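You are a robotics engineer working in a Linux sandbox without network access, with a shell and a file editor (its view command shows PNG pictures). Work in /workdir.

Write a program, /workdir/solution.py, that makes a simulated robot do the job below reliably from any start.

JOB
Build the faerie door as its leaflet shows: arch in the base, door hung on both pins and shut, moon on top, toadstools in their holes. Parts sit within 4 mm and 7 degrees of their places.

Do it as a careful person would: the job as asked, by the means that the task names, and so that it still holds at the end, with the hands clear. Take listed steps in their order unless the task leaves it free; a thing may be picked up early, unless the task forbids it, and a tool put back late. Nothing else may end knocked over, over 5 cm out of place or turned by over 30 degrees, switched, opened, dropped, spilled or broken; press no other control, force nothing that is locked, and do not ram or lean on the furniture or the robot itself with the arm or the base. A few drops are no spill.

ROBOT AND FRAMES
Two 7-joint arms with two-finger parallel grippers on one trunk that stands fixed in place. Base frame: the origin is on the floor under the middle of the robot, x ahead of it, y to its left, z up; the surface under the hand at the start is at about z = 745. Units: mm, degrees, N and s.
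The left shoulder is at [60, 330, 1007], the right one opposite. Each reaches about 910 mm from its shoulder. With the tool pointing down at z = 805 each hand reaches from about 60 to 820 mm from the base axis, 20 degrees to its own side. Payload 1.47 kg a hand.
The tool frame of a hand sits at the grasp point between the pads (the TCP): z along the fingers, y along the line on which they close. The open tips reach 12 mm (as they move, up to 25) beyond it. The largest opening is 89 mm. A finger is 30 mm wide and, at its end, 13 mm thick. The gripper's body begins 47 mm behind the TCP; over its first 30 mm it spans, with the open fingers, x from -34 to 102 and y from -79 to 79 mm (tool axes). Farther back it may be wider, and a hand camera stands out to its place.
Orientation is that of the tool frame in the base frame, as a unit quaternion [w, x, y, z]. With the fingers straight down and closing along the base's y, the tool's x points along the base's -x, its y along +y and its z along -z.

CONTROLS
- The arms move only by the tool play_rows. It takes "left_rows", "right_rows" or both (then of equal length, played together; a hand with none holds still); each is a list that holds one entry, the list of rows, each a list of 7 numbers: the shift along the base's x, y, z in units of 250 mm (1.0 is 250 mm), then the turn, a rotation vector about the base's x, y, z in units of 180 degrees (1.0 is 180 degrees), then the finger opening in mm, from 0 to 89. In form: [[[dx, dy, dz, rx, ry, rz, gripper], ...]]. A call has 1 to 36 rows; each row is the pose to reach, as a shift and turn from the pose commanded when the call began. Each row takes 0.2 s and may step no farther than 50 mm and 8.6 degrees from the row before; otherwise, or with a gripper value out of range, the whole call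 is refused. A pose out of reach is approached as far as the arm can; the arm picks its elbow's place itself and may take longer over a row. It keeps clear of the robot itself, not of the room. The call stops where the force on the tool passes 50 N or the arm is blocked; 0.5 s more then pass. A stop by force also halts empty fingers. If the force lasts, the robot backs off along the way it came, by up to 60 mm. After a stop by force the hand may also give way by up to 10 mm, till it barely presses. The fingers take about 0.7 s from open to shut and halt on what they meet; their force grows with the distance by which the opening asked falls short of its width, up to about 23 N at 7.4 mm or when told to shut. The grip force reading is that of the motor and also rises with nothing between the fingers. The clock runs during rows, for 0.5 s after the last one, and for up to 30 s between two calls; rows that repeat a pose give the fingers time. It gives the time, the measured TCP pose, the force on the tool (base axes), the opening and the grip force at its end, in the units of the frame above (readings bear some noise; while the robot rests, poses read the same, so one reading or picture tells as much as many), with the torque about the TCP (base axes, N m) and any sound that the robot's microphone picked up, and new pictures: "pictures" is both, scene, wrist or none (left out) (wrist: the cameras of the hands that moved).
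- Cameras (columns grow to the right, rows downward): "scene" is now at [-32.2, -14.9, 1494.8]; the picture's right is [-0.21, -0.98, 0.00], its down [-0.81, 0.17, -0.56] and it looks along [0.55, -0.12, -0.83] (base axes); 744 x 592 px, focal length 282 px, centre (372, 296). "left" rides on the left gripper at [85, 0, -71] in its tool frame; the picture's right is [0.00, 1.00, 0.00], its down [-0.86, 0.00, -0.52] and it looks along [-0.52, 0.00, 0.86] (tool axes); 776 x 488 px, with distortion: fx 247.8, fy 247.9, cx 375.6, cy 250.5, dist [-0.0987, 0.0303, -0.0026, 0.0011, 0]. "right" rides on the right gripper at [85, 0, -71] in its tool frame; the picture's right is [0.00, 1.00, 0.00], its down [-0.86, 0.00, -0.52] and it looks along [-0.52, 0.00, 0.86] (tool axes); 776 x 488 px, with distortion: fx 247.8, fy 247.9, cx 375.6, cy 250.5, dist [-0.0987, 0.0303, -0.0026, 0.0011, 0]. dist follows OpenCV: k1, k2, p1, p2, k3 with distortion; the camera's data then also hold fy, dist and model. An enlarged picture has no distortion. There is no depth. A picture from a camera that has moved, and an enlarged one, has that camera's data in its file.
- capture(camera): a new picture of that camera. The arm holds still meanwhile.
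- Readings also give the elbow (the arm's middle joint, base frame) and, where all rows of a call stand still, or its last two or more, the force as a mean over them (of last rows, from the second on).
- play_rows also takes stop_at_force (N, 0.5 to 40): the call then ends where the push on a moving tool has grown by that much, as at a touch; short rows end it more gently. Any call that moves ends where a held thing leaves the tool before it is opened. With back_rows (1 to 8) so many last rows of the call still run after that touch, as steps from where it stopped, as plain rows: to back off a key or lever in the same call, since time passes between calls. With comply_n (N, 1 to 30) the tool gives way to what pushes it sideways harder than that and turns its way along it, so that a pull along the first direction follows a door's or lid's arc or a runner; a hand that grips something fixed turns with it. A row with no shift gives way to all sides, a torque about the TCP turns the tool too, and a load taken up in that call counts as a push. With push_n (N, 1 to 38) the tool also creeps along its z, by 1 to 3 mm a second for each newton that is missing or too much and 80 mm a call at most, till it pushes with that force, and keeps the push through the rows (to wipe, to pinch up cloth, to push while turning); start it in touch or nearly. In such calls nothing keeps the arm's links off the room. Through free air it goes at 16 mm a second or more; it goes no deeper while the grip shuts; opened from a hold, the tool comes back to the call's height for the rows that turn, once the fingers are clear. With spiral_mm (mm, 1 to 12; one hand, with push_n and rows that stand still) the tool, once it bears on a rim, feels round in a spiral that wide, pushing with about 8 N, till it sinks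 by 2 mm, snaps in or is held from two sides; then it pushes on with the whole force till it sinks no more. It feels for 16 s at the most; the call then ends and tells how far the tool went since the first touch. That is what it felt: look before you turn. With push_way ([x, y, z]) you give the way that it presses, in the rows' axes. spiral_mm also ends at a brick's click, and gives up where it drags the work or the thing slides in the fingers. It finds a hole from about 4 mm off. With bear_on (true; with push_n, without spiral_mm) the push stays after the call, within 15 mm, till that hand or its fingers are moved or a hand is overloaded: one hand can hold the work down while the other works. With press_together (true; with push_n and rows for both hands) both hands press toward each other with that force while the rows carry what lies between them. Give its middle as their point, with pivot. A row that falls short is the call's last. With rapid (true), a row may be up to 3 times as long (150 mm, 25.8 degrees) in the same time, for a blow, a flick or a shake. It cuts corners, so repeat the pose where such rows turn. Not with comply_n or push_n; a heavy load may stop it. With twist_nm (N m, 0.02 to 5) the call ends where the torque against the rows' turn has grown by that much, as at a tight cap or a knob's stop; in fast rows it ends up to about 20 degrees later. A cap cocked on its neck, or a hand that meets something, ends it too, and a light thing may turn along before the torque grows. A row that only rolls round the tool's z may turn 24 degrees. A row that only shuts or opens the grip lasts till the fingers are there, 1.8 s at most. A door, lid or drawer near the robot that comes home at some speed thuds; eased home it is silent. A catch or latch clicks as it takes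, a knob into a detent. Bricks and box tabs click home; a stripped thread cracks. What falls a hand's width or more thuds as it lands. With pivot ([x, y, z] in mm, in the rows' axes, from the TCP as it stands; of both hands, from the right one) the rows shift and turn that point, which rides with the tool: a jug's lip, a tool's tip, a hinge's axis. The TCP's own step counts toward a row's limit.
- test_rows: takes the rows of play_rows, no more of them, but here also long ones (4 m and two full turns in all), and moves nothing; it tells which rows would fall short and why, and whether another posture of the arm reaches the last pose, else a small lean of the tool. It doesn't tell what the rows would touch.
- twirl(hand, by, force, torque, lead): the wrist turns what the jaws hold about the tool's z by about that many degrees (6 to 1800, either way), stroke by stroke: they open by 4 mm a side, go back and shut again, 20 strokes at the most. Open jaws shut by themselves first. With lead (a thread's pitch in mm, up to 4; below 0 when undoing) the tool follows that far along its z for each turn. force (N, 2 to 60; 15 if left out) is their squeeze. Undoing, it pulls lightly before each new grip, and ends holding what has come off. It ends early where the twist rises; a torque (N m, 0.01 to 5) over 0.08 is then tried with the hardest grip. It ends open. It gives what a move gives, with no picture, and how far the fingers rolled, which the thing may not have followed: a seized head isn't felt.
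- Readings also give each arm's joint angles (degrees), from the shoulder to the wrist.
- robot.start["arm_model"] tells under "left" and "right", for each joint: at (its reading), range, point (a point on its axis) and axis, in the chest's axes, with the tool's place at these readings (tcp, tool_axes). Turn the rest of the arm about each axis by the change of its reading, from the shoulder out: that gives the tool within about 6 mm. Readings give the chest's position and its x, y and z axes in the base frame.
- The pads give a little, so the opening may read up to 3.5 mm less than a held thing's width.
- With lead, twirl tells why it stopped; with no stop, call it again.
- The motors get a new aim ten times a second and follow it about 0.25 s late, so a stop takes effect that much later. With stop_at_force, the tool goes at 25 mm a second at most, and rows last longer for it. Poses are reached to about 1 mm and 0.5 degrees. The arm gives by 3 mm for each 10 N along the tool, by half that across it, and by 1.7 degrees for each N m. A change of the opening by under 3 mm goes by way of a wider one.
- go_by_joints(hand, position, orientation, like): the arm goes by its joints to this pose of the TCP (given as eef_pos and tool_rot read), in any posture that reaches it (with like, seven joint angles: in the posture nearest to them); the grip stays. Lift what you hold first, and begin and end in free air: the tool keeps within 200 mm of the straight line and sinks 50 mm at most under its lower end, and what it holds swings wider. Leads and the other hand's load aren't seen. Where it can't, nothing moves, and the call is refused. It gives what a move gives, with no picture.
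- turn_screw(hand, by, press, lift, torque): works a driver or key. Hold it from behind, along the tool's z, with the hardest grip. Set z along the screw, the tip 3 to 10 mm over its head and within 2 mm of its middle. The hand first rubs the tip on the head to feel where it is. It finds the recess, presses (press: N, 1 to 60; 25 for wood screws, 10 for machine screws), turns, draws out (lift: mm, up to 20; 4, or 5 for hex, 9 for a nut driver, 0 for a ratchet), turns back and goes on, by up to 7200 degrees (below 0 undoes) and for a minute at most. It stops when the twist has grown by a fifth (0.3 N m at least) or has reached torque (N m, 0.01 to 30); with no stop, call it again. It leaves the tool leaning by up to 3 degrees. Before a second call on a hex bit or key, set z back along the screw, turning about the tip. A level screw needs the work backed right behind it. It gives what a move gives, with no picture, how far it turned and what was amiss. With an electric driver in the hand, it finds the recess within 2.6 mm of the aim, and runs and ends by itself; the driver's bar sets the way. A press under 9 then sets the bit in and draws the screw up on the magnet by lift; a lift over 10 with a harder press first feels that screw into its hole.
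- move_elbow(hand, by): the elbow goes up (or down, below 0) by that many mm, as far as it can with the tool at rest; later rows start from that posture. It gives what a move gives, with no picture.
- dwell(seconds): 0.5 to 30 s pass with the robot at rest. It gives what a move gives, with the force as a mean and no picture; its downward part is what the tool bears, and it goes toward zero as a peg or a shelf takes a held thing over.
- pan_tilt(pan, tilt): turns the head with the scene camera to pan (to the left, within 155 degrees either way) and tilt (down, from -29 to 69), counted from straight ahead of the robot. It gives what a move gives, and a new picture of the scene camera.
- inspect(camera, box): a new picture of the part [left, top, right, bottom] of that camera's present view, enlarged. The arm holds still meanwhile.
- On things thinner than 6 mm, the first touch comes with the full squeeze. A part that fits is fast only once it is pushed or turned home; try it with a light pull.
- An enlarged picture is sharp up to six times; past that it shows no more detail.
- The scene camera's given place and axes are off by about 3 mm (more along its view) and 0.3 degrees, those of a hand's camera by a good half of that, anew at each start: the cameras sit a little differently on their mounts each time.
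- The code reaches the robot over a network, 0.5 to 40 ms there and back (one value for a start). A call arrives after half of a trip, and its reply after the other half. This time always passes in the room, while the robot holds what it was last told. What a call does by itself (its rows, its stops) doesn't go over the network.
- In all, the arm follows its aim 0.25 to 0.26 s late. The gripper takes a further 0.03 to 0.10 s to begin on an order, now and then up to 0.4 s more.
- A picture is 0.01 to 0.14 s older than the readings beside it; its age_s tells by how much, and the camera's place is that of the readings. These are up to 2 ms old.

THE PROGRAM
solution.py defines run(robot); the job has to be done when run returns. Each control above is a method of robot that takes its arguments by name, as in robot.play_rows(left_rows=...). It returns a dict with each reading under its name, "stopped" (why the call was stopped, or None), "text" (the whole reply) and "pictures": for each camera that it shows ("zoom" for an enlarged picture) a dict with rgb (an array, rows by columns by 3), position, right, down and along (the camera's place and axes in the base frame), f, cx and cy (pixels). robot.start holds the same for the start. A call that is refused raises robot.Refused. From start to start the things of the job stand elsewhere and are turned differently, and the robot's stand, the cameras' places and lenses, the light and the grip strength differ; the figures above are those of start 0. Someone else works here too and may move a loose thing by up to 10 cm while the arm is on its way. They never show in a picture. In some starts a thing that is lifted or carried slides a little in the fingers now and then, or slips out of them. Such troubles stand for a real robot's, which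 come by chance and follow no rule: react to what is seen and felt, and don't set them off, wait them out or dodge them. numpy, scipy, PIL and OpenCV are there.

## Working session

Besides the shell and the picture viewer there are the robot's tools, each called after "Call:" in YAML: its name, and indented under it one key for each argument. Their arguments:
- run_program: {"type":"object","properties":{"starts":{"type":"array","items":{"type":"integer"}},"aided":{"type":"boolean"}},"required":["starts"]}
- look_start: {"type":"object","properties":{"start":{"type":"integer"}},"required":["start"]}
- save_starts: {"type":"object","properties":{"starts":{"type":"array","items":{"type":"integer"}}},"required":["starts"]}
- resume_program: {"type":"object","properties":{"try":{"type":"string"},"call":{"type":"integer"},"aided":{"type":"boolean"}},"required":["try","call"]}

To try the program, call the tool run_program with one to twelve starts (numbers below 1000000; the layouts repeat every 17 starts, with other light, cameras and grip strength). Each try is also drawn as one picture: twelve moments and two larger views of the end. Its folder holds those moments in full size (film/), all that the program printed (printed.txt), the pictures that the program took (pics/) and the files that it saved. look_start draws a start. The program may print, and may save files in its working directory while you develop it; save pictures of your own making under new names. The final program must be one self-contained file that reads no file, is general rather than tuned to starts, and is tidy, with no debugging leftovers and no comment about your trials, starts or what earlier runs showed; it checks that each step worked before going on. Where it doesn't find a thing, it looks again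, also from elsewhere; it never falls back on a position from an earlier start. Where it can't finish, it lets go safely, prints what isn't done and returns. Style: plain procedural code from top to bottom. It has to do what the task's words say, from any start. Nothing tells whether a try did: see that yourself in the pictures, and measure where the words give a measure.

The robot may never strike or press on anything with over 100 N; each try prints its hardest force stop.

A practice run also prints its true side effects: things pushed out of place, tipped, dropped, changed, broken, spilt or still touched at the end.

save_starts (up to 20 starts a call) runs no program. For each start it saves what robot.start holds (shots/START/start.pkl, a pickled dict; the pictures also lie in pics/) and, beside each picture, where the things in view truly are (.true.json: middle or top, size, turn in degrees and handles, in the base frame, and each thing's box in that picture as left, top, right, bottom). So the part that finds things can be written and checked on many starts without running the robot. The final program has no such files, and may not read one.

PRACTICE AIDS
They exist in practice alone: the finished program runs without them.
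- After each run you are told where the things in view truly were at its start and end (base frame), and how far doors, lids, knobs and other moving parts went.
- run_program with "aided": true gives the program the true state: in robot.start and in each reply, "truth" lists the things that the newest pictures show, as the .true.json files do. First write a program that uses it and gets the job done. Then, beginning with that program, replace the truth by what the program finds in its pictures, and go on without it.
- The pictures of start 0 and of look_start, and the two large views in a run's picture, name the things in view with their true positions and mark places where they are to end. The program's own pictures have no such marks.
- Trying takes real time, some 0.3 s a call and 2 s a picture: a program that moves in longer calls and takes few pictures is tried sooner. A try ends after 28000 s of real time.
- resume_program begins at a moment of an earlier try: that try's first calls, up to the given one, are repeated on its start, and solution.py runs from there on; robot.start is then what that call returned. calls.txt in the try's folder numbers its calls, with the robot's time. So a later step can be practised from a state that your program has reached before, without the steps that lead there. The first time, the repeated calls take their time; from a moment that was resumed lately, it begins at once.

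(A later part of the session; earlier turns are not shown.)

```bash
cd /workdir; cat dev/src/50_looking*
```

```text
# ---------------------------------------------------------------- looking

PARTS = ('arch', 'door', 'moon', 'red', 'purple')
FREE = (20, 20, 20, 20, 20, 20)  # the doubt about a thing that may lie anyhow: along and about x, y and z
FLAT = (20, 20, 0.01, 0.002, 0.002, 10)  # the doubt about a thing that stands flat at a known height
FIXED = (0.001,) * 6
YAWS = dict(base=(-180, 180), board=(-175, -5), leaflet=(-125, -55), tray=(-110, -70))  # how each may be turned
# The turn that leaves a part's outline much the same, and the paint that gives it away.
REVERSED = dict(arch=(pose(R=turn(Z, 180)), 'iron'), door=(pose(R=turn(Z, 180)), 'iron'),
                red=(pose(128 * Z, turn(X, 180)), 'cream'), purple=(pose(98 * Z, turn(X, 180)), 'cream'))
ROLLED = [pose(30 * Z, turn(Y, roll)) @ pose(-30 * Z) for roll in (0, -16, 16, -32, 32)]  # the moon, on its round back
WHITE = {}  # for each camera: the table's colour
MOUNT = {}  # for each camera: its pose on the hand, or the correction of its given pose on the head


def camera_pose(picture):
    left, _, right = np.linalg.svd(np.array([picture['right'], picture['down'], picture['along']]).T)
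    return pose(picture['position'], left @ right)


def camera_now(camera):
    return (STATE['scene'] if camera == 'scene' else tool(camera)) @ MOUNT[camera]


def robot_parts():
    """The hands and the links of the arms, which may hide things."""
    parts = [(hand_shape(round(STATE[hand + '_grip_width'])), tool(hand)) for hand in HANDS]
    for hand in HANDS:
        top, elbow, wrist = forward(hand, joints(hand))[1][[1, 3, 5]]
        for a, b in ((elbow, top), (wrist, elbow)):
            parts.append((ARM_LINK, pose(a, turn(unit(np.cross(Z, b - a)), angle(Z, b - a)))))
    return parts


def photograph(camera, points, margin=15):
    """An enlarged picture of the points, with some mm around them; a camera's first one takes in more of the table."""
    lens, margin = STATE['robot'].start['pictures'][camera], margin + 25 * (camera not in WHITE)
    local = apply(inverse(camera_now(camera)), points)
    depth = np.maximum(local[:, 2:], 40)
    flat = np.vstack([(local[:, :2] + side * margin) / depth for side in (-1, 1)]).clip(-1.3, 1.3)
    k1, k2 = lens.get('dist', (0, 0))[:2]
    r2 = (flat ** 2).sum(axis=1, keepdims=True)
    size = np.array(lens['rgb'].shape[1::-1])
    pixels = (flat * (1 + k1 * r2 + k2 * r2 ** 2) * lens['f'] + (lens['cx'], lens['cy'])).clip(0, size)
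    half = size / 2 * np.clip((np.ptp(pixels, axis=0) / size).max(), 1 / 6, 1)
    centre = np.clip((pixels.min(axis=0) + pixels.max(axis=0)) / 2, half, size - half)
    box = np.rint([*(centre - half), *(centre + half)]).astype(int).tolist()
    picture = command('inspect', camera=camera, box=box)['pictures']['zoom']
    shot = dict(rgb=cv2.GaussianBlur(np.float32(picture['rgb']), (0, 0), 0.8), f=picture['f'], maps={},
                camera=camera_now(camera), centre=np.array([picture['cx'], picture['cy']]) - 0.5, hands=robot_parts())
    if camera not in WHITE:
        WHITE[camera] = table_colour(shot)
    cut_off = shot['rgb'][..., 0] > 250
    shot['rgb'] /= WHITE[camera]
    red, green, blue = shot['rgb'][cut_off].T
    shot['rgb'][cut_off, 0] = np.maximum(red, 1.6 * green - 0.6 * blue)  # overexposed wood and gold lose their red
    return shot


def table_colour(shot):
    """The table's colour in a picture. Taken as white, it makes the most spots look like table, wood and moss."""
    grid = apply(WORLD['table'], list(product(range(-450, 451, 10), range(-220, 221, 10), (0,))))
    grid = grid[framed(shot, project(shot, grid)[0])]
    u, v = np.rint(project(shot, grid)[0]).astype(int).T
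    covers = [(SHAPES[name], WORLD[name]) for name in ('board', 'base') if name in WORLD] + shot['hands']
    colours, bare = shot['rgb'][v, u] + 1, ~hidden(grid, shot['camera'][:3, 3], covers)
    bare |= bare.sum() < 30
    seen = colours / RANDOM.choice(colours[bare], 200)[:, None]
    table, wood, moss = (likeness(seen, PAINTS.index(paint)) for paint in ('table', 'wood', 'moss'))
    best = np.argmax(sum(np.sqrt(like.sum(axis=1)) for like in (table * bare, wood, moss)))
    colours = colours[bare & (table[best] > 0.5)]
    warmth = colours[:, 0] / colours[:, 2]  # the paper and the tray are warmer
    colours = colours[warmth <= np.median(warmth)]
    return np.median(colours[colours.sum(axis=1) >= np.percentile(colours.sum(axis=1), 30)], axis=0)


def corners(name, T=None):
    return apply(WORLD[name] if T is None else T, SHAPES[name]['corners'])


def note(name, T):
    """Keeps a thing's newly measured pose. The parts seated on it have moved along."""
    for part in PARTS:
        if homes(part)[0]['host'] == name and at_home(part):
            note(part, T @ inverse(WORLD[name]) @ WORLD[part])
    WORLD[name] = T


def things_beside(name):
    return [n for n in WORLD if n != name and n not in ZONES]


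def in_hand(name):
    return any(name == held for held, _ in HELD.values())


def in_the_way(name, supports=True):
    """The other things that may hide some of this one."""
    names = PARTS + (('base', 'board') if supports else ())
    return ([(SHAPES[n], WORLD[n]) for n in names if n != name and n in WORLD]
            + [(SHAPES[n], tool(hand) @ G) for hand, (n, G) in HELD.items() if n != name])


def viewpoint(hand, middle, distance, sights, name=None, lean=10):
    """Takes the hand to where its camera sees the middle from a new side. Gives whether it could."""
    lens, now, options = MOUNT[hand][:3, 3], joints(hand), []
    spot = lens + distance * np.array([-0.36, 0, 0.93])
    probes = apply(WORLD[name], painted(SHAPES[name])[:60, :3]) if name in WORLD else middle[None]
    for yaw, tilt, back in product(range(0, 360, 30), (-15, 0, 15, 30, 45), (0, 50, 110)):
        R = turn(Z, yaw) @ DOWN @ turn(Y, -tilt)
        T = pose(middle - R @ (spot + back * unit(spot - lens)), R)
        sight = unit(apply(T, lens) - middle)
        sameness = max([0] + [45 - angle(sight, earlier) for earlier in sights])
        options.append((sameness + 0.15 * back + 0.4 * abs(tilt - lean) + RANDOM.uniform(0, 3), T, sight))
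    options.sort(key=lambda option: option[0])
    scored = []
    for cost, T, sight in options:
        if scored and cost > min(score[0] for score in scored) and len(scored) > 5:
            break
        q = posture(hand, T)
        if q is not None and room(hand, T, q, 89, HELD.get(hand)) > 12:
            covered = hidden(probes, apply(T, lens), in_the_way(name, False)).mean()
            stretched = max(0, 48 - q[3])  # a straight arm does not follow a path well
            scored.append((cost + 0.05 * abs(q - now).max() + 60 * covered + 2 * stretched, T, sight))
    for _, T, sight in sorted(scored, key=lambda score: score[0])[:4]:
        if travel(hand, T):
            sights.append(sight)
            return True
    return False


def views(hand, name, leans):
    """Pictures of a thing from several sides."""
    shape, sights = SHAPES[name], []
    middle, distance = apply(WORLD[name], shape['middle']), 165 + 0.9 * shape['radius']
    return [photograph(hand, corners(name), 20) for lean in leans
            if viewpoint(hand, middle, distance, sights, name, lean)]


def hands_near(point):
    """Both hands, the handier first: the one that is out already, unless the point is far from it."""
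    def cost(hand):
        distance = np.linalg.norm((point - shoulder(hand))[:2])
        return max(distance, 600) + 0.1 * distance + 60 * parked(hand)
    return sorted(HANDS, key=cost)


def close_views(name):
    """Two views with the nearer hand, or with the other where that one finds no way."""
    near, far = hands_near(WORLD[name][:3, 3])
    return views(near, name, (10, 10)) or views(far, name, (10, 10))


def best_of(*found):
    """The surest of some (pose, sureness) pairs."""
    return max(found, key=lambda candidate: candidate[1])


def measure(name, T, shots, reaches=(6, 3, 1.5, 1), doubt=FREE, axes=np.eye(3)):
    """Fits a thing to pictures. Gives its pose, and from 0 to 1 how sure it is that the thing is there."""
    others = in_the_way(name)
    T, met, _ = fit(SHAPES[name], T, shots, reaches, doubt, axes, others)
    return T, met * min(1, colour_share(SHAPES[name], T, shots, others, SHAPES[name]['paint']) / 0.7)


def measure_part(name, T, shots, reaches=(6, 3, 1.5, 1)):
    """Like measure, but where a part looks much the same when turned, it finds out how it is turned."""
    if name == 'moon':
        return best_of(*(measure(name, T @ roll, shots, reaches) for roll in ROLLED))
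    if name not in REVERSED:
        return measure(name, T, shots, reaches, FLAT if name == 'base' else FREE)
    reverse, paint = REVERSED[name]
    found = [measure(name, guess, shots, reaches) for guess in (T, T @ reverse)]
    signs = [0.5 * colour_share(SHAPES[name], T, shots, in_the_way(name), PAINTS.index(paint)) + 0.3 * rests(name, T)
             for T, _ in found]
    return found[np.argmax([sure + sign for (_, sure), sign in zip(found, signs)])]


def likely_poses(name):
    """Where a thing was last seen; once in place, the arch may have tipped since, and the door swung."""
    if name == 'arch' and at_home(name):
        return [WORLD[name]] + [upright(WORLD[name]) @ pose(R=turn(X, lean)) for lean in (0, 2, 4, 5.5, -2, -4, -5.5)]
    if name == 'door' and at_home(name):
        return [WORLD[name]] + [WORLD['arch'] @ hung(degrees) for degrees in range(0, 121, 6)]
    return [WORLD[name]]


def measure_host(host, shots):
    """Sees whether a thing that parts go into is still in its place, and just where."""
    rocking = 0.3 if host == 'arch' else 0.01
    doubt, found = (1, 1, 0.15, rocking, rocking, 0.5), []
    for guess in likely_poses(host):
        if all(sure < 0.6 for _, sure in found):
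            found += [measure(host, guess, shots, reaches, doubt) for reaches in ((3, 2, 1), (10, 6, 3, 2, 1))]
    T, sure = best_of(*found)
    if sure > 0.25:
        note(host, T)
    return sure > 0.25


def check_host(name, shots):
    """If a part is near its seat, measures its host and sets the pictures right by it."""
    home = homes(name)[0] if name in PARTS else None
    if home and home['host'] in WORLD and np.linalg.norm((WORLD[name] - raised(home, 0))[:3, 3]) < 100:
        if measure_host(home['host'], shots):
            for shot in shots:
                align(shot, home['host'], (3, 1.5, 1), 0.5)


def align(shot, name, reaches, doubt):
    """Corrects a picture's camera by a thing whose pose is known. Gives the correction and the share of edges met."""
    _, met, correction = fit(SHAPES[name], WORLD[name], [shot], reaches, FIXED, others=in_the_way(name), mount=doubt)
    shot['camera'] = shot['camera'] @ correction
    return correction, met


def rests(name, T):
    """Whether a part at T would be borne, and sink into nothing that is surely there but its own seat."""
    points, home = apply(T, SHAPES[name]['points']), homes(name)[0]
    gap = {n: least_gap(SHAPES[n], WORLD[n], points) for n in ('table', *things_beside(name))}
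    allowed = dict(table=6, leaflet=8, base=5, **{n: 5 for n in PARTS[:PARTS.index(name)] if at_home(n)})
    if home['host'] in WORLD and np.linalg.norm((T - raised(home, -home['depth']))[:3, 3]) < 15:
        allowed[home['host']] = 30
    return (in_hand(name) or min(gap.values()) < 8) and all(gap.get(n, 0) > -mm for n, mm in allowed.items())


def search(name, shots, points):
    """The likeliest pose of a part near any of the points, however it lies, and how sure that is."""
    shape, others, found = SHAPES[name], in_the_way(name, False), [(None, 0)]
    skin = shape['skin'][shape['skin'][:, 6] == shape['paint'], :3]
    if 'leaflet' in WORLD:
        points = points[gaps(SHAPES['leaflet'], apply(inverse(WORLD['leaflet']), points)) > 6]
    for spot in colour_spots(shape, shots, points, others, 5):
        Rs = Rotation.from_quat(RANDOM.normal(size=(1500, 4))).as_matrix()
        ps = spot - np.einsum('nij,nj->ni', Rs, RANDOM.choice(skin, len(Rs)))
        for guess, _ in climb(shape, Rs, ps, shots, others):
            T, sure = measure_part(name, guess, shots, (8, 4, 2, 1.5))
            found.append((T, sure * (1 if rests(name, T) else 0.4)))
        if max(sure for _, sure in found) > 0.5:
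            break
    return best_of(*found)


def search_flat(name, shots, z, region):
    """The likeliest pose of a thing that stands flat at height z, and how sure that is."""
    yaws = YAWS[name]
    Rs = np.array([turn(Z, yaw) for yaw in RANDOM.uniform(*yaws, 2500)])
    ps = RANDOM.uniform((*region[0], z), (*region[1], z), (len(Rs), 3))
    found = []
    for guess, score in climb(SHAPES[name], Rs, ps, shots, in_the_way(name, False), np.array([X, Y]), np.array([Z])):
        for spin in (0, 180):
            T = guess @ pose(R=turn(Z, spin))
            inside = abs(T[:2, 3] - T[:2, 3].clip(*region)).max() < 40
            if inside and yaws[0] <= np.degrees(np.arctan2(T[1, 0], T[0, 0])) <= yaws[1]:
                T, sure = measure(name, T, shots, (16, 8, 4, 2), FLAT)
                found.append((T, sure * min(1, max(score, 0) / 0.6)))
    return best_of(*found, (None, 0))


def search_furniture(name, shots):
    """The board lies on the table and the base on the board; the leaflet stands behind them."""
    x, _, z = WORLD['table'][:3, 3]
    near, far = (x + 150, x + 450) if name == 'leaflet' else (280, 800)
    return search_flat(name, shots, z + 9 * (name == 'base'), ((near, -480), (far, 480)))


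def grid_around(T, half_width, half_depth, step=8):
    """Points over the table around a pose."""
    xs, ys = np.arange(-half_width, half_width + 1, step), np.arange(-half_depth, half_depth + 1, step)
    return apply(T, list(product(xs, ys, (6, 16, 35, 60, 80, 120))))


def set_board(T):
    WORLD.update(board=T, table=T, clutter=pose(T[:3, 3]))


def table_picture(camera):
    return photograph(camera, apply(WORLD['table'], list(product((-450, 450), (-250, 380), (0, 220)))), 0)


def scene_picture(pan, tilt):
    """Both arms out of the way, and the table as the head sees it."""
    for hand in HANDS:
        park(hand)
    STATE['scene'] = camera_pose(command('pan_tilt', pan=pan, tilt=tilt)['pictures']['scene'])
    return table_picture('scene')


def wide_pictures():
    """The table from the head at several turns; while the board or the base is missing, also from the parked hands."""
    for pan, tilt in ((0, 52), (-12, 47), (12, 56)):
        yield scene_picture(pan, tilt)
    for hand in HANDS:
        if 'board' not in WORLD or 'base' not in WORLD:
            yield table_picture(hand)


def find_furniture():
    """The board, the base and the leaflet, roughly; it looks again where it is in doubt."""
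    best = dict(board=0.15, base=0.15, leaflet=0.15)
    for shot in wide_pictures():
        for name in best:
            T, sure = search_furniture(name, [shot])
            if sure > best[name]:
                WORLD[name], best[name] = T, sure
                if name == 'board':
                    set_board(T)
        if min(best.values()) > 0.3:
            break
    if 'board' not in WORLD or 'base' not in WORLD:
        raise Setback('the board or the base is not to be seen')


def calibration_views(hand):
    """Pictures of the base at several turns and leans of the hand, and the base's pose that suits them all."""
    for _ in range(3):
        shots, doubt = views(hand, 'base', (0, 35, 0, 35)), (20, 20, 20, 0.005, 0.005, 20)
        T, _, correction = fit(SHAPES['base'], WORLD['base'], shots, (16, 8, 4, 2, 1.5, 1), doubt, mount=1)
        corrected = [dict(shot, camera=shot['camera'] @ correction) for shot in shots]
        if len(shots) > 2 and min(measure('base', T, [shot], (1.5,), FIXED)[1] for shot in corrected) > 0.25:
            WORLD['base'] = T
            return shots, T
        WHITE.pop(hand, None)
        find_furniture()
    raise Setback(f'the {hand} camera does not see the base')


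def calibrate():
    """Finds how each camera sits on its hand, and the height of the board."""
    expected = WORLD['base'][2, 3]
    seen = {hand: calibration_views(hand) for hand in hands_near(WORLD['base'][:3, 3])}
    height = np.median([expected] + [T[2, 3] for _, T in seen.values()])
    for hand, (shots, T) in seen.items():
        level = shifted(T, Z * (height - T[2, 3]))
        WORLD['base'], _, correction = fit(SHAPES['base'], level, shots, (16, 8, 4, 2, 1.5, 1), FLAT, mount=1)
        MOUNT[hand] = MOUNT[hand] @ correction
    set_board(shifted(WORLD['board'], Z * (height - 9 - WORLD['board'][2, 3])))


def overview(hand):
    """Wide pictures of the board and the table around it, from above and from other sides each time."""
    shots, sights = [], [turn(Z, RANDOM.uniform(0, 360)) @ turn(Y, 20) @ Z]
    for x in (-120, 120, 0):
        middle = apply(WORLD['board'], (x, 0, 20))
        if viewpoint(hand, middle, 340, sights, lean=0):
            area = apply(WORLD['board'], list(product((x - 230, x + 230), (-220, 220), (0,))))
            shots.append(photograph(hand, area, 0))
    return shots


def confirm_furniture(name, shots):
    """Measures the board, the base or the leaflet where it was last seen, or else searches for it."""
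    T, sure = measure(name, WORLD[name], shots, (16, 8, 4, 2), FLAT) if name in WORLD else (None, 0)
    if sure < 0.3:
        T, sure = best_of((T, sure), search_furniture(name, shots))
    if sure > 0.2:
        note(name, T)


def find_parts(shots):
    """Confirms each part where it was last seen, or else searches the whole table for it."""
    for name in ('door', 'red', 'purple', 'moon', 'arch'):
        if in_hand(name):
            continue
        T, sure = measure(name, WORLD[name], shots, (8, 4, 2, 1.5)) if name in WORLD else (None, 0)
        if sure < 0.4:
            T, sure = best_of((T, sure), search(name, shots, grid_around(WORLD['board'], 400, 300)))
        if sure > 0.15:
            note(name, T)


def find_tray():
    """Measures the tray, for work close to it; while in doubt, it adds pictures from other sides."""
    x, y, z = WORLD['tray'][:3, 3]
    rim, sights, shots, found = apply(WORLD['tray'], (-115, 0, 55)), [], [], [(WORLD['tray'], 0.12)]
    while len(found) < 4 and best_of(*found)[1] < 0.2:
        shots += [photograph('right', corners('tray'), 70) for _ in range(2) if viewpoint('right', rim, 330, sights)]
        found.append(search_flat('tray', shots, z, ((x - 90, y - 130), (x + 90, y + 50))) if shots else (None, 0))
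    WORLD['tray'] = best_of(*found)[0]
    WORLD['wall'] = pose(Y * min(0, WORLD['tray'][1, 3] + 430))  # the wall is no nearer than the tray's far side


def survey():
    """Looks over the whole table from a safe height."""
    for hand in HANDS:
        go_up(hand)
    WORLD['unknown'] = WORLD['table']
    shots = overview(hands_near(WORLD['board'][:3, 3])[0])
    del WORLD['unknown']
    for name in ('base', 'board'):
        confirm_furniture(name, shots)
    set_board(WORLD['board'])
    scene = scene_picture(RANDOM.uniform(-8, 8), 52)
    MOUNT['scene'] = MOUNT['scene'] @ align(scene, 'base', (16, 8, 4, 2), 1.5)[0]
    confirm_furniture('leaflet', [scene])
    find_parts(shots + [scene])


def locate(name):
    """Measures a thing from close by; if it is not where it was, looks around it and then over the whole table.

    Gives whether it was found.
    """
    for _ in range(7):
        if name in WORLD:
            before, loose, shots = WORLD[name], name in PARTS and not at_home(name), close_views(name)
            if shots:
                check_host(name, shots)
            T, sure = None, 0
            for guess in likely_poses(name):
                if shots and sure < 0.5:
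                    T, sure = best_of((T, sure), measure_part(name, guess, shots))
            if sure < 0.45 and shots and name in PARTS:
                ground = pose((*apply(before, SHAPES[name]['middle'])[:2], WORLD['table'][2, 3]))
                T, sure = best_of((T, sure), search(name, shots, grid_around(ground, 100, 100, 5)))
            if sure > 0.3:
                note(name, T)
                if name in PARTS and not loose and not at_home(name):
                    continue  # it seems to have left its seat, which takes a second look to believe
                if len(shots) > 1 and np.linalg.norm((corners(name) - corners(name, before)).mean(axis=0)) < 25:
                    return True
                if loose:
                    continue
        survey()
    print(f'The {name} is not to be found.')
    return False
```

```bash
cd /workdir; cat dev/src/90_dev.py; grep -n '' runs/053_start183/log.txt | grep -v ' play ' | grep -v 'sure 0\.[012]' | tail -n 130 | cut -c1-220
```

```text
# ======== development logging
import time as _time, pickle as _pickle, os as _os, json as _json, traceback as _tb
_LOG = open('log.txt', 'w', buffering=1)
_os.makedirs('shots', exist_ok=True)
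_MOST = [620, 3600]
_D = dict(calls=0, depth=0, n=0, t0=_time.time())
np.set_printoptions(suppress=True, precision=1, linewidth=200)
def _d(x):
    if isinstance(x, np.ndarray) and x.shape == (4, 4):
        return f"<{x[0,3]:.1f},{x[1,3]:.1f},{x[2,3]:.1f} yaw{np.degrees(np.arctan2(x[1,0],x[0,0])):.1f} z({x[0,2]:.3f},{x[1,2]:.3f},{x[2,2]:.2f})>"
    if isinstance(x, dict):
        if 'rgb' in x: return f"#{x.get('n')}"
        if 'kind' in x: return f"grasp{x['kind']}c{x['cost']:.0f}{_d(x['T'])}"
        if 'host' in x: return f"goal({x['host']}{_d(x['seat'])})"
        return '{' + ','.join(f'{k}={_d(v)}' for k, v in list(x.items())[:3]) + '}' if 'planes' not in x else 'shape'
    if isinstance(x, (list, tuple)): return '[' + ','.join(_d(v) for v in x[:6]) + (f'..{len(x)}' if len(x) > 6 else '') + ']'
    if isinstance(x, np.ndarray): return str(x) if x.size < 8 else f'arr{x.shape}'
    if isinstance(x, float): return f'{x:.2f}'
    return str(x)
def _log(*a): print(f"{_D['calls']:3d} {_time.time()-_D['t0']:4.0f}s " + ' ' * _D['depth'], *a, file=_LOG)
def _wrap(name, enter=True, nargs=3):
    f = globals()[name]
    def g(*a, **k):
        if enter: _log(name, *[_d(x) for x in a[:nargs]], k or '')
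        _D['depth'] += 1; t = _time.time()
        try: r = f(*a, **k)
        except Setback as e:
            _log('!!', name, e); raise
        finally: _D['depth'] -= 1
        if not enter: _log(name, *[_d(x) for x in a[:nargs]], '->', _d(r), f'({_time.time()-t:.1f}s)')
        elif r is not None: _log(name, '->', _d(r))
        return r
    globals()[name] = g
for _n in 'take put lower let_go put_down straighten shut_door shove locate survey calibration_views fit_part unfinished recover line_up'.split(): _wrap(_n, nargs=3)
for _n in 'search search_flat plan_move door_angle next_move'.split(): _wrap(_n, False, 1)
_route = route
def route(*a, **k):
    t = _time.time(); r = _route(*a, **k)
    if r is None or _time.time() - t > 1.5: _log('route', _d(a[1]), _d(a[3]), r and len(r), f'{_time.time()-t:.1f}s')
    return r
_OFF = dict(base=(0,0,14),arch=(0,-6.3,81),door=(-8,-5,56.5),moon=(0,0,18),red=(0,0,38),purple=(0,0,29),board=(0,0,10.5),leaflet=(0,0,132.5),tray=(0,0,27.5))
_NAMES = {'mossy base':'base','stone arch':'arch','teal faerie door':'door','gold moon topper':'moon','red toadstool':'red','purple toadstool':'purple','faerie door project board':'board','door leaflet':'leaflet','laundry tray':'tray'}
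def _truth(name, T):
    for t in _D.get('truth') or ():
        if _NAMES.get(t['name']) == name and T is not None and 'tilt' in t:
            return f"ERR{apply(T,_OFF[name])-t['centre']} tilt{angle(T[:3,2],Z):.1f}/{t['tilt']} yaw{(np.degrees(np.arctan2(T[1,0],T[0,0]))-t['yaw']+180)%360-180:.1f}"
    return ''
_measure = measure
def measure(name, T, shots, *a, **k):
    r = _measure(name, T, shots, *a, **k)
    import sys
    who = sys._getframe(1).f_code.co_name
    if who == '<listcomp>': who = sys._getframe(2).f_code.co_name
    if who == 'measure_part': who = sys._getframe(2 + (sys._getframe(1).f_code.co_name == '<listcomp>')).f_code.co_name
    if who not in ('search', 'measure_hold', 'search_flat'):
        _log('measure', name, _d(shots), _d(r[0]), f'sure {r[1]:.2f} moved {np.array(apart(T, r[0]))}', _truth(name, r[0]))
        _pickle.dump((name, r[0], [s['n'] for s in shots], dict(WORLD)), open('fits.pkl', 'ab'))
    _D.setdefault('sures', []).append(round(r[1], 2))
    return r
_hold = measure_hold
def measure_hold(hand, host):
    name, G = HELD[hand]; _D['sures'] = []; _D['al'] = []
    change = _hold(hand, host); r = HELD[hand][1]
    _log('hold', name, f"#{_D['n']-2}", _D['al'], 'shift', r[:3,3]-G[:3,3], 'turn', turn_vector(r[:3,:3]@G[:3,:3].T), _D['sures'], _truth(name, tool(hand) @ r))
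    _pickle.dump((name, tool(hand) @ r, [_D['n']-2, _D['n']-1, _D['n']], dict(WORLD)), open('fits.pkl', 'ab'))
    return change
_align = align
def align(shot, name, reaches, doubt):
    c, m = _align(shot, name, reaches, doubt)
    _D.setdefault('al', []).append(round(m, 2)); _pickle.dump(c, open(f"shots/{shot['n']}.align", 'wb'))
    if doubt > 1: _log('align', name, c[:3,3], turn_vector(c[:3,:3]).round(2).tolist(), round(m, 2))
    return c, m
_photograph = photograph
def photograph(camera, *a, **k):
    s = _photograph(camera, *a, **k); _D['n'] += 1; s['n'] = _D['n']
    _pickle.dump(dict(jpg=cv2.imencode('.png', _D['raw'])[1], white=WHITE[camera], camera=s['camera'], f=s['f'], centre=s['centre'], cam=camera, mount=MOUNT[camera],
                      hands=[(round(STATE[h + '_grip_width']), tool(h)) for h in HANDS], world=dict(WORLD), links=[T for _, T in s['hands'][2:]], held=dict(HELD), truth=_D.get('truth')), open(f"shots/{s['n']}.pkl", 'wb'))
    return s
_command = command
def command(control, **k):
    _D['calls'] += 1
    if _D['calls'] > _MOST[0] or _time.time() - _D['t0'] > _MOST[1]: raise RuntimeError('dev guard')
    r = _command(control, **k)
    if control == 'inspect':
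        _D['raw'] = r['pictures']['zoom']['rgb']; _D['truth'] = (r.get('truth') or []) + ([] if _D.get('tc') != STATE.get('clock_moved') else _D.get('truth') or []); _D['tc'] = STATE.get('clock_moved')
    else: STATE['clock_moved'] = _D['calls']
    if 'heard' in r.get('text', ''): _log('HEARD', r['text'][r['text'].index('heard'):][:60].split('\n')[0])
    return r
_play = play
def play(hand, poses, opening=None, **k):
    r = _play(hand, poses, opening, **k)
    q = joints(hand); e = tool(hand)[:3,3] - poses[-1][:3,3]
    _log('play', hand[0], len(poses), _d(poses[-1]), 'e', e, f'{apart(tool(hand), poses[-1])[1]:.1f}', 'F', np.array(STATE[hand + '_wrist_force']), 'w', STATE[hand + '_grip_width'], 'q', q.round().astype(int), k.get('stop_at_force', ''), (r or '')[-60:].replace('; the commanded pose is now the measured one', ''), 'SPIRAL' if 'spiral_mm' in k else '')
    return r
_run = run
def run(robot):
    try: _run(robot)
    except Exception:
        _tb.print_exc(file=_LOG); print(_tb.format_exc()[-900:])
    for n in PARTS:
        try: _log('END', n, _d(inverse(WORLD[homes(n)[0]['host']]) @ WORLD[n]))
        except KeyError: pass
    print('calls', _D['calls'], 'pics', _D['n'], 'clock', STATE.get('clock'), 'real', round(_time.time() - _D['t0']))
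769:322  669s    measure moon [#130,#131] <460.3,-405.3,753.5 yaw-131.9 z(-0.742,0.667,-0.07)> sure 0.56 moved [ 8.4 15.7] 
770:322  669s    measure moon [#130,#131] <456.9,-408.5,754.5 yaw-139.9 z(-0.637,0.758,-0.14)> sure 0.37 moved [12.  24.7] 
772:322  669s   locate -> True
775:326  678s    search_flat tray -> [<477.4,-529.5,745.1 yaw-90.2 z(-0.000,-0.000,1.00)>,0.31] (0.2s)
776:326  678s    plan_move moon -> None (0.0s)
777:326  678s    plan_move moon -> None (0.0s)
778:326  678s    plan_move moon -> None (0.2s)
779:326  679s    plan_move moon -> None (0.1s)
780:326  679s    plan_move moon -> None (0.2s)
781:326  679s    plan_move moon -> None (0.4s)
782:326  679s    plan_move moon -> None (0.1s)
783:326  679s    plan_move moon -> None (0.1s)
784:326  680s    plan_move moon -> None (0.1s)
785:326  680s    plan_move moon -> None (0.4s)
786:326  680s    plan_move moon -> None (0.1s)
787:326  680s    plan_move moon -> None (0.1s)
788:326  680s    plan_move moon -> None (0.1s)
789:326  680s    plan_move moon -> None (0.4s)
790:326  681s    plan_move moon -> None (0.1s)
791:326  681s    plan_move moon -> None (0.1s)
792:326  681s    plan_move moon -> None (0.1s)
793:326  681s    locate purple 
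798:330  688s     search purple -> [<327.7,-339.0,750.1 yaw-136.8 z(-0.903,0.334,0.27)>,0.83] (0.2s)
801:334  694s     measure purple [#136,#137] <328.2,-339.1,750.5 yaw-136.7 z(-0.904,0.333,0.27)> sure 0.68 moved [0.7 0.1] 
803:334  694s    locate -> True
804:334  696s    plan_move purple -> [left,grasp(0, -60, 0)c2<0.0,13.8,56.0 yaw90.0 z(0.000,-0.866,-0.50)>,goal(board<170.0,-95.2,9.0 yaw80.0 z(0.000,0.000,1.00)>)] (1.2s)
805:334  696s   next_move moon -> [purple,left,grasp(0, -60, 0)c2<0.0,13.8,56.0 yaw90.0 z(0.000,-0.866,-0.50)>,goal(board<170.0,-95.2,9.0 yaw80.0 z(0.000,0.000,1.00)>)] (26.6s)
806:334  696s   take left purple grasp(0, -60, 0)c2<0.0,13.8,56.0 yaw90.0 z(0.000,-0.866,-0.50)> 
809:339  704s    measure purple [#138] <327.4,-338.1,750.5 yaw-106.1 z(-0.904,0.333,0.27)> sure 0.72 moved [1.3 0. ] 
815:344  710s   put left goal(board<170.0,-95.2,9.0 yaw80.0 z(0.000,0.000,1.00)>) 
816:347  712s    hold purple #139 [0.43, 0.46] shift [-2.1 -1.2  2.1] turn [ 0.4 -0.1 -0.7] [0.54, 0.54, 0.55] 
817:347  714s    route <281.8,-317.3,802.9 yaw-12.5 z(0.161,-0.298,-0.94)> <338.1,-167.5,843.2 yaw74.7 z(-0.202,-0.841,-0.50)> 48 1.8s
820:351  728s    measure board [#142] <439.1,-22.0,745.1 yaw-93.9 z(0.000,0.000,1.00)> sure 0.47 moved [2. 0.] 
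821:351  728s    measure board [#142] <439.1,-22.0,745.1 yaw-93.9 z(0.000,0.000,1.00)> sure 0.47 moved [2. 0.] 
822:351  728s    line_up left goal(board<170.0,-95.2,9.0 yaw80.0 z(0.000,0.000,1.00)>) 
823:354  731s     hold purple #143 [0.51, 0.42] shift [ 1.7 -0.3 -1.4] turn [ 0.1  0.7 -0.2] [0.61, 0.6, 0.6] 
825:355  732s    lower left goal(board<170.0,-95.2,9.0 yaw80.0 z(0.000,0.000,1.00)>) False 
827:359  737s     hold purple #146 [0.48, 0.44] shift [-0.5  0.1  0.6] turn [-0.2 -0.4  0. ] [0.59, 0.59, 0.59] 
828:359  737s    lower -> True
829:359  737s    let_go left 
832:361  740s   locate moon 
901:368  752s    search moon -> [<508.5,-394.6,834.5 yaw-138.1 z(0.934,-0.290,-0.21)>,0.22] (1.5s)
902:368  752s    survey 
907:376  768s     measure base [#151,#152,#153] <480.8,-157.2,754.2 yaw160.9 z(-0.000,0.000,1.00)> sure 0.68 moved [0.6 0. ] 
909:376  769s     search_flat board -> [<440.7,-21.2,745.0 yaw-94.1 z(-0.000,0.000,1.00)>,0.29] (0.2s)
911:380  775s     align base [ 0.2  0.  -0.4] [0.01, 0.02, 0.02] 0.78
912:380  775s     measure leaflet [#154] <770.1,158.0,745.0 yaw-97.7 z(-0.000,-0.000,1.00)> sure 0.36 moved [0.8 0. ] 
913:380  775s     measure door [#151,#152,#153,#154] <474.8,-177.3,784.5 yaw161.6 z(-0.016,0.008,1.00)> sure 0.54 moved [1.9 0.9] 
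914:380  775s     measure red [#151,#152,#153,#154] <304.5,-8.7,752.9 yaw104.6 z(0.009,0.003,1.00)> sure 0.60 moved [2.5 1.9] 
915:380  775s     measure purple [#151,#152,#153,#154] <332.8,-182.2,753.5 yaw-13.7 z(-0.008,-0.032,1.00)> sure 0.74 moved [3.5 2.3] 
916:380  775s     measure moon [#151,#152,#153,#154] <459.1,-404.8,751.9 yaw-131.9 z(-0.743,0.667,-0.06)> sure 0.63 moved [2.  1.2] 
917:380  775s     measure arch [#151,#152,#153,#154] <470.7,-187.3,767.3 yaw160.7 z(-0.003,-0.003,1.00)> sure 0.71 moved [0.6 0.3] 
970:385  784s    search moon -> [<566.3,-367.2,872.8 yaw165.1 z(-0.286,-0.953,-0.10)>,0.11] (0.9s)
971:385  784s    survey 
976:393  798s     measure base [#157,#158,#159] <480.7,-156.6,754.2 yaw160.9 z(-0.000,0.000,1.00)> sure 0.72 moved [0.6 0.1] 
977:393  799s     measure board [#157,#158,#159] <440.5,-20.3,745.1 yaw-93.8 z(0.000,0.000,1.00)> sure 0.31 moved [0.9 0.3] 
979:397  805s     align base [-0.2  0.6 -0.2] [-0.02, -0.02, 0.07] 0.75
980:397  806s     measure leaflet [#160] <770.3,158.5,745.0 yaw-97.8 z(-0.000,-0.000,1.00)> sure 0.33 moved [0.6 0.1] 
981:397  806s     measure door [#157,#158,#159,#160] <474.6,-175.8,785.9 yaw161.7 z(-0.017,-0.003,1.00)> sure 0.51 moved [2.1 0.9] 
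982:397  806s     measure red [#157,#158,#159,#160] <305.1,-8.6,753.3 yaw104.6 z(0.002,0.005,1.00)> sure 0.58 moved [0.7 0.4] 
983:397  806s     measure purple [#157,#158,#159,#160] <332.5,-182.5,751.9 yaw-13.7 z(0.011,-0.021,1.00)> sure 0.70 moved [1.6 1.3] 
984:397  806s     measure moon [#157,#158,#159,#160] <458.7,-403.8,752.9 yaw-133.2 z(-0.728,0.685,-0.04)> sure 0.46 moved [1.4 2.8] 
985:397  806s     measure arch [#157,#158,#159,#160] <472.5,-187.5,767.5 yaw160.7 z(-0.022,0.003,1.00)> sure 0.82 moved [2.  1.1] 
1038:402  815s    search moon -> [<505.8,-390.9,839.2 yaw-177.7 z(0.598,-0.417,-0.68)>,0.18] (0.9s)
1039:402  815s    survey 
1044:410  832s     measure base [#163,#164,#165] <480.8,-157.0,754.2 yaw160.9 z(-0.000,0.000,1.00)> sure 0.72 moved [0.4 0. ] 
1046:410  832s     search_flat board -> [<440.5,-21.6,745.1 yaw-94.2 z(-0.000,0.000,1.00)>,0.26] (0.2s)
1048:414  839s     align base [ 0.5 -1.1 -0.2] [-0.01, -0.02, -0.1] 0.76
1049:414  839s     measure leaflet [#166] <769.9,158.4,745.0 yaw-97.7 z(-0.000,-0.000,1.00)> sure 0.34 moved [0.5 0.1] 
1050:414  839s     measure door [#163,#164,#165,#166] <475.0,-176.9,784.8 yaw161.8 z(-0.017,0.004,1.00)> sure 0.50 moved [1.7 1.1] 
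1051:414  839s     measure red [#163,#164,#165,#166] <305.0,-8.7,752.7 yaw104.6 z(0.002,-0.000,1.00)> sure 0.64 moved [0.5 0.3] 
1052:414  839s     measure purple [#163,#164,#165,#166] <331.7,-181.9,753.3 yaw-13.7 z(0.016,-0.039,1.00)> sure 0.71 moved [1.7 1.1] 
1053:414  840s     measure moon [#163,#164,#165,#166] <459.4,-404.7,752.0 yaw-131.5 z(-0.747,0.662,-0.06)> sure 0.64 moved [1.4 2.7] 
1054:414  840s     measure arch [#163,#164,#165,#166] <470.6,-187.2,767.2 yaw160.8 z(-0.001,-0.003,1.00)> sure 0.72 moved [2.1 1.2] 
1088:419  850s     measure moon [#167,#168] <501.7,-415.8,885.6 yaw15.7 z(0.359,-0.915,-0.18)> sure 0.31 moved [5.  1.9] 
1090:419  850s     measure moon [#167,#168] <509.1,-411.2,892.2 yaw0.8 z(0.153,-0.942,-0.30)> sure 0.38 moved [0.9 1. ] 
1137:419  850s    search moon -> [<509.1,-411.2,892.2 yaw0.8 z(0.153,-0.942,-0.30)>,0.15] (1.2s)
1138:419  850s    survey 
1143:427  867s     measure base [#169,#170,#171] <481.2,-157.0,754.2 yaw160.9 z(-0.000,0.000,1.00)> sure 0.69 moved [0.4 0. ] 
1144:427  867s     measure board [#169,#170,#171] <440.7,-22.8,745.1 yaw-94.0 z(0.000,0.000,1.00)> sure 0.34 moved [1.1 0.2] 
1146:431  873s     align base [ 0.4 -1.  -0.2] [-0.04, -0.03, -0.01] 0.76
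1147:431  873s     measure leaflet [#172] <770.1,158.6,745.0 yaw-97.7 z(-0.000,-0.000,1.00)> sure 0.36 moved [0.3 0. ] 
1148:431  874s     measure door [#169,#170,#171,#172] <475.7,-177.0,784.7 yaw161.8 z(-0.010,-0.000,1.00)> sure 0.51 moved [2.2 0.8] 
1149:431  874s     measure red [#169,#170,#171,#172] <304.4,-8.4,753.1 yaw104.6 z(0.017,-0.003,1.00)> sure 0.58 moved [0.8 0.8] 
1150:431  874s     measure purple [#169,#170,#171,#172] <332.9,-181.8,753.3 yaw-13.7 z(-0.004,-0.044,1.00)> sure 0.70 moved [1.2 1.2] 
1151:431  874s     measure moon [#169,#170,#171,#172] <459.9,-404.6,751.7 yaw-131.3 z(-0.749,0.660,-0.06)> sure 0.65 moved [0.5 0.9] 
1152:431  874s     measure arch [#169,#170,#171,#172] <470.4,-187.2,768.2 yaw160.9 z(0.006,-0.005,1.00)> sure 0.71 moved [1.2 0.5] 
1235:436  885s    search moon -> [<367.0,-470.9,867.5 yaw-71.5 z(0.819,0.277,0.50)>,0.07] (1.2s)
1236:436  885s    survey 
1241:445  905s     measure base [#175,#176,#177] <480.7,-157.3,754.2 yaw160.8 z(-0.000,0.000,1.00)> sure 0.69 moved [0.6 0.1] 
1242:445  905s     measure board [#175,#176,#177] <440.4,-23.2,745.1 yaw-94.1 z(-0.000,0.000,1.00)> sure 0.33 moved [0.6 0.1] 
1244:449  910s     align base [-0.6  0.4  0.3] [-0.0, 0.07, 0.14] 0.76
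1245:449  910s     measure leaflet [#178] <770.7,157.5,745.0 yaw-97.8 z(-0.000,-0.000,1.00)> sure 0.34 moved [1.2 0.2] 
1246:449  910s     measure door [#175,#176,#177,#178] <474.1,-178.3,784.1 yaw162.7 z(-0.023,0.006,1.00)> sure 0.47 moved [1.9 1.5] 
1247:449  910s     measure red [#175,#176,#177,#178] <305.1,-8.6,753.2 yaw104.6 z(0.003,0.000,1.00)> sure 0.58 moved [0.8 0.8] 
1248:449  910s     measure purple [#175,#176,#177,#178] <331.8,-183.7,753.7 yaw-13.7 z(0.007,-0.002,1.00)> sure 0.73 moved [2.3 2.5] 
1249:449  910s     measure moon [#175,#176,#177,#178] <458.8,-404.8,752.5 yaw-132.5 z(-0.736,0.675,-0.06)> sure 0.54 moved [1.3 2.1] 
1250:449  910s     measure arch [#175,#176,#177,#178] <471.8,-187.2,767.5 yaw160.8 z(-0.020,-0.003,1.00)> sure 0.59 moved [2.1 1.5] 
1273:454  919s     measure moon [#179,#180] <551.8,-363.7,847.4 yaw78.4 z(-0.895,-0.047,0.44)> sure 0.30 moved [ 9.8 17.8] 
1278:454  919s     measure moon [#179,#180] <529.5,-346.4,868.1 yaw69.4 z(0.890,-0.073,0.45)> sure 0.34 moved [ 1.6 13.6] 
1318:454  920s    search moon -> [<529.5,-346.4,868.1 yaw69.4 z(0.890,-0.073,0.45)>,0.14] (1.7s)
1319:454  920s    survey 
1324:462  942s     measure base [#181,#182,#183] <480.9,-157.1,754.2 yaw161.0 z(-0.000,0.000,1.00)> sure 0.74 moved [0.3 0.2] 
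1325:462  942s     measure board [#181,#182,#183] <440.5,-21.7,745.1 yaw-94.1 z(-0.000,0.000,1.00)> sure 0.31 moved [1.5 0. ] 
1327:466  949s     align base [0.8 0.6 0.3] [0.01, -0.07, -0.13] 0.77
1328:466  949s     measure leaflet [#184] <769.9,158.5,745.0 yaw-97.7 z(-0.000,-0.000,1.00)> sure 0.35 moved [1.2 0.1] 
1329:466  949s     measure door [#181,#182,#183,#184] <475.4,-176.5,784.7 yaw162.1 z(-0.021,0.000,1.00)> sure 0.50 moved [1.8 1.9] 
1330:466  949s     measure red [#181,#182,#183,#184] <305.0,-8.7,753.0 yaw104.6 z(0.003,0.004,1.00)> sure 0.63 moved [0.2 0.2] 
1331:466  949s     measure purple [#181,#182,#183,#184] <332.7,-182.3,753.7 yaw-13.7 z(-0.005,-0.029,1.00)> sure 0.73 moved [1.7 1.7] 
1332:466  949s     measure moon [#181,#182,#183,#184] <459.7,-403.9,751.0 yaw-130.0 z(-0.766,0.643,-0.01)> sure 0.53 moved [1.9 4.5] 
1333:466  949s     measure arch [#181,#182,#183,#184] <471.2,-187.2,767.1 yaw160.8 z(-0.002,-0.003,1.00)> sure 0.69 moved [1. 1.] 
1362:471  959s     measure moon [#185,#186] <555.6,-389.9,880.7 yaw-2.9 z(-0.332,-0.164,-0.93)> sure 0.41 moved [21.9 42.6] 
1386:471  960s    search moon -> [<555.6,-389.9,880.7 yaw-2.9 z(-0.332,-0.164,-0.93)>,0.16] (0.8s)
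1387:471  960s    survey 
1392:479  979s     measure base [#187,#188,#189] <480.8,-156.9,754.2 yaw161.1 z(-0.000,0.000,1.00)> sure 0.69 moved [0.2 0.1] 
1394:479  979s     search_flat board -> [<439.9,-20.4,745.0 yaw-93.9 z(-0.000,0.000,1.00)>,0.29] (0.2s)
1396:483  984s     align base [ 0.5 -0.1 -0.3] [-0.04, -0.05, -0.08] 0.75
1397:483  984s     measure leaflet [#190] <769.1,159.2,745.0 yaw-97.7 z(-0.000,-0.000,1.00)> sure 0.35 moved [1.1 0. ] 
1398:483  984s     measure door [#187,#188,#189,#190] <474.6,-176.7,785.6 yaw162.0 z(-0.016,0.005,1.00)> sure 0.49 moved [1.4 0.8] 
1399:483  984s     measure red [#187,#188,#189,#190] <305.7,-9.6,753.5 yaw104.6 z(-0.009,0.017,1.00)> sure 0.53 moved [1.3 1.1] 
1400:483  985s     measure purple [#187,#188,#189,#190] <334.4,-181.5,753.6 yaw-13.8 z(-0.040,-0.046,1.00)> sure 0.65 moved [1.9 2.2] 
1401:483  985s     measure moon [#187,#188,#189,#190] <461.2,-405.3,749.2 yaw-130.6 z(-0.757,0.652,-0.05)> sure 0.58 moved [2.7 2.2] 
1402:483  985s     measure arch [#187,#188,#189,#190] <470.9,-186.8,767.0 yaw160.7 z(-0.003,-0.005,1.00)> sure 0.64 moved [0.3 0.3] 
1403:483  985s   locate -> False
1404:483  985s  fit_part -> False
1405:483  985s  END arch <-0.4,31.5,12.8 yaw-0.4 z(0.001,0.006,1.00)>
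1406:483  985s  END door <0.1,-11.0,18.5 yaw1.1 z(0.016,-0.003,1.00)>
1407:483  985s  END moon <-63.0,209.5,-16.7 yaw68.7 z(0.930,-0.365,-0.05)>
1408:483  985s  END red <213.4,-82.6,-0.8 yaw-56.5 z(0.014,-0.013,1.00)>
1409:483  985s  END purple <130.5,70.7,-0.6 yaw-174.9 z(0.023,0.056,1.00)>
```

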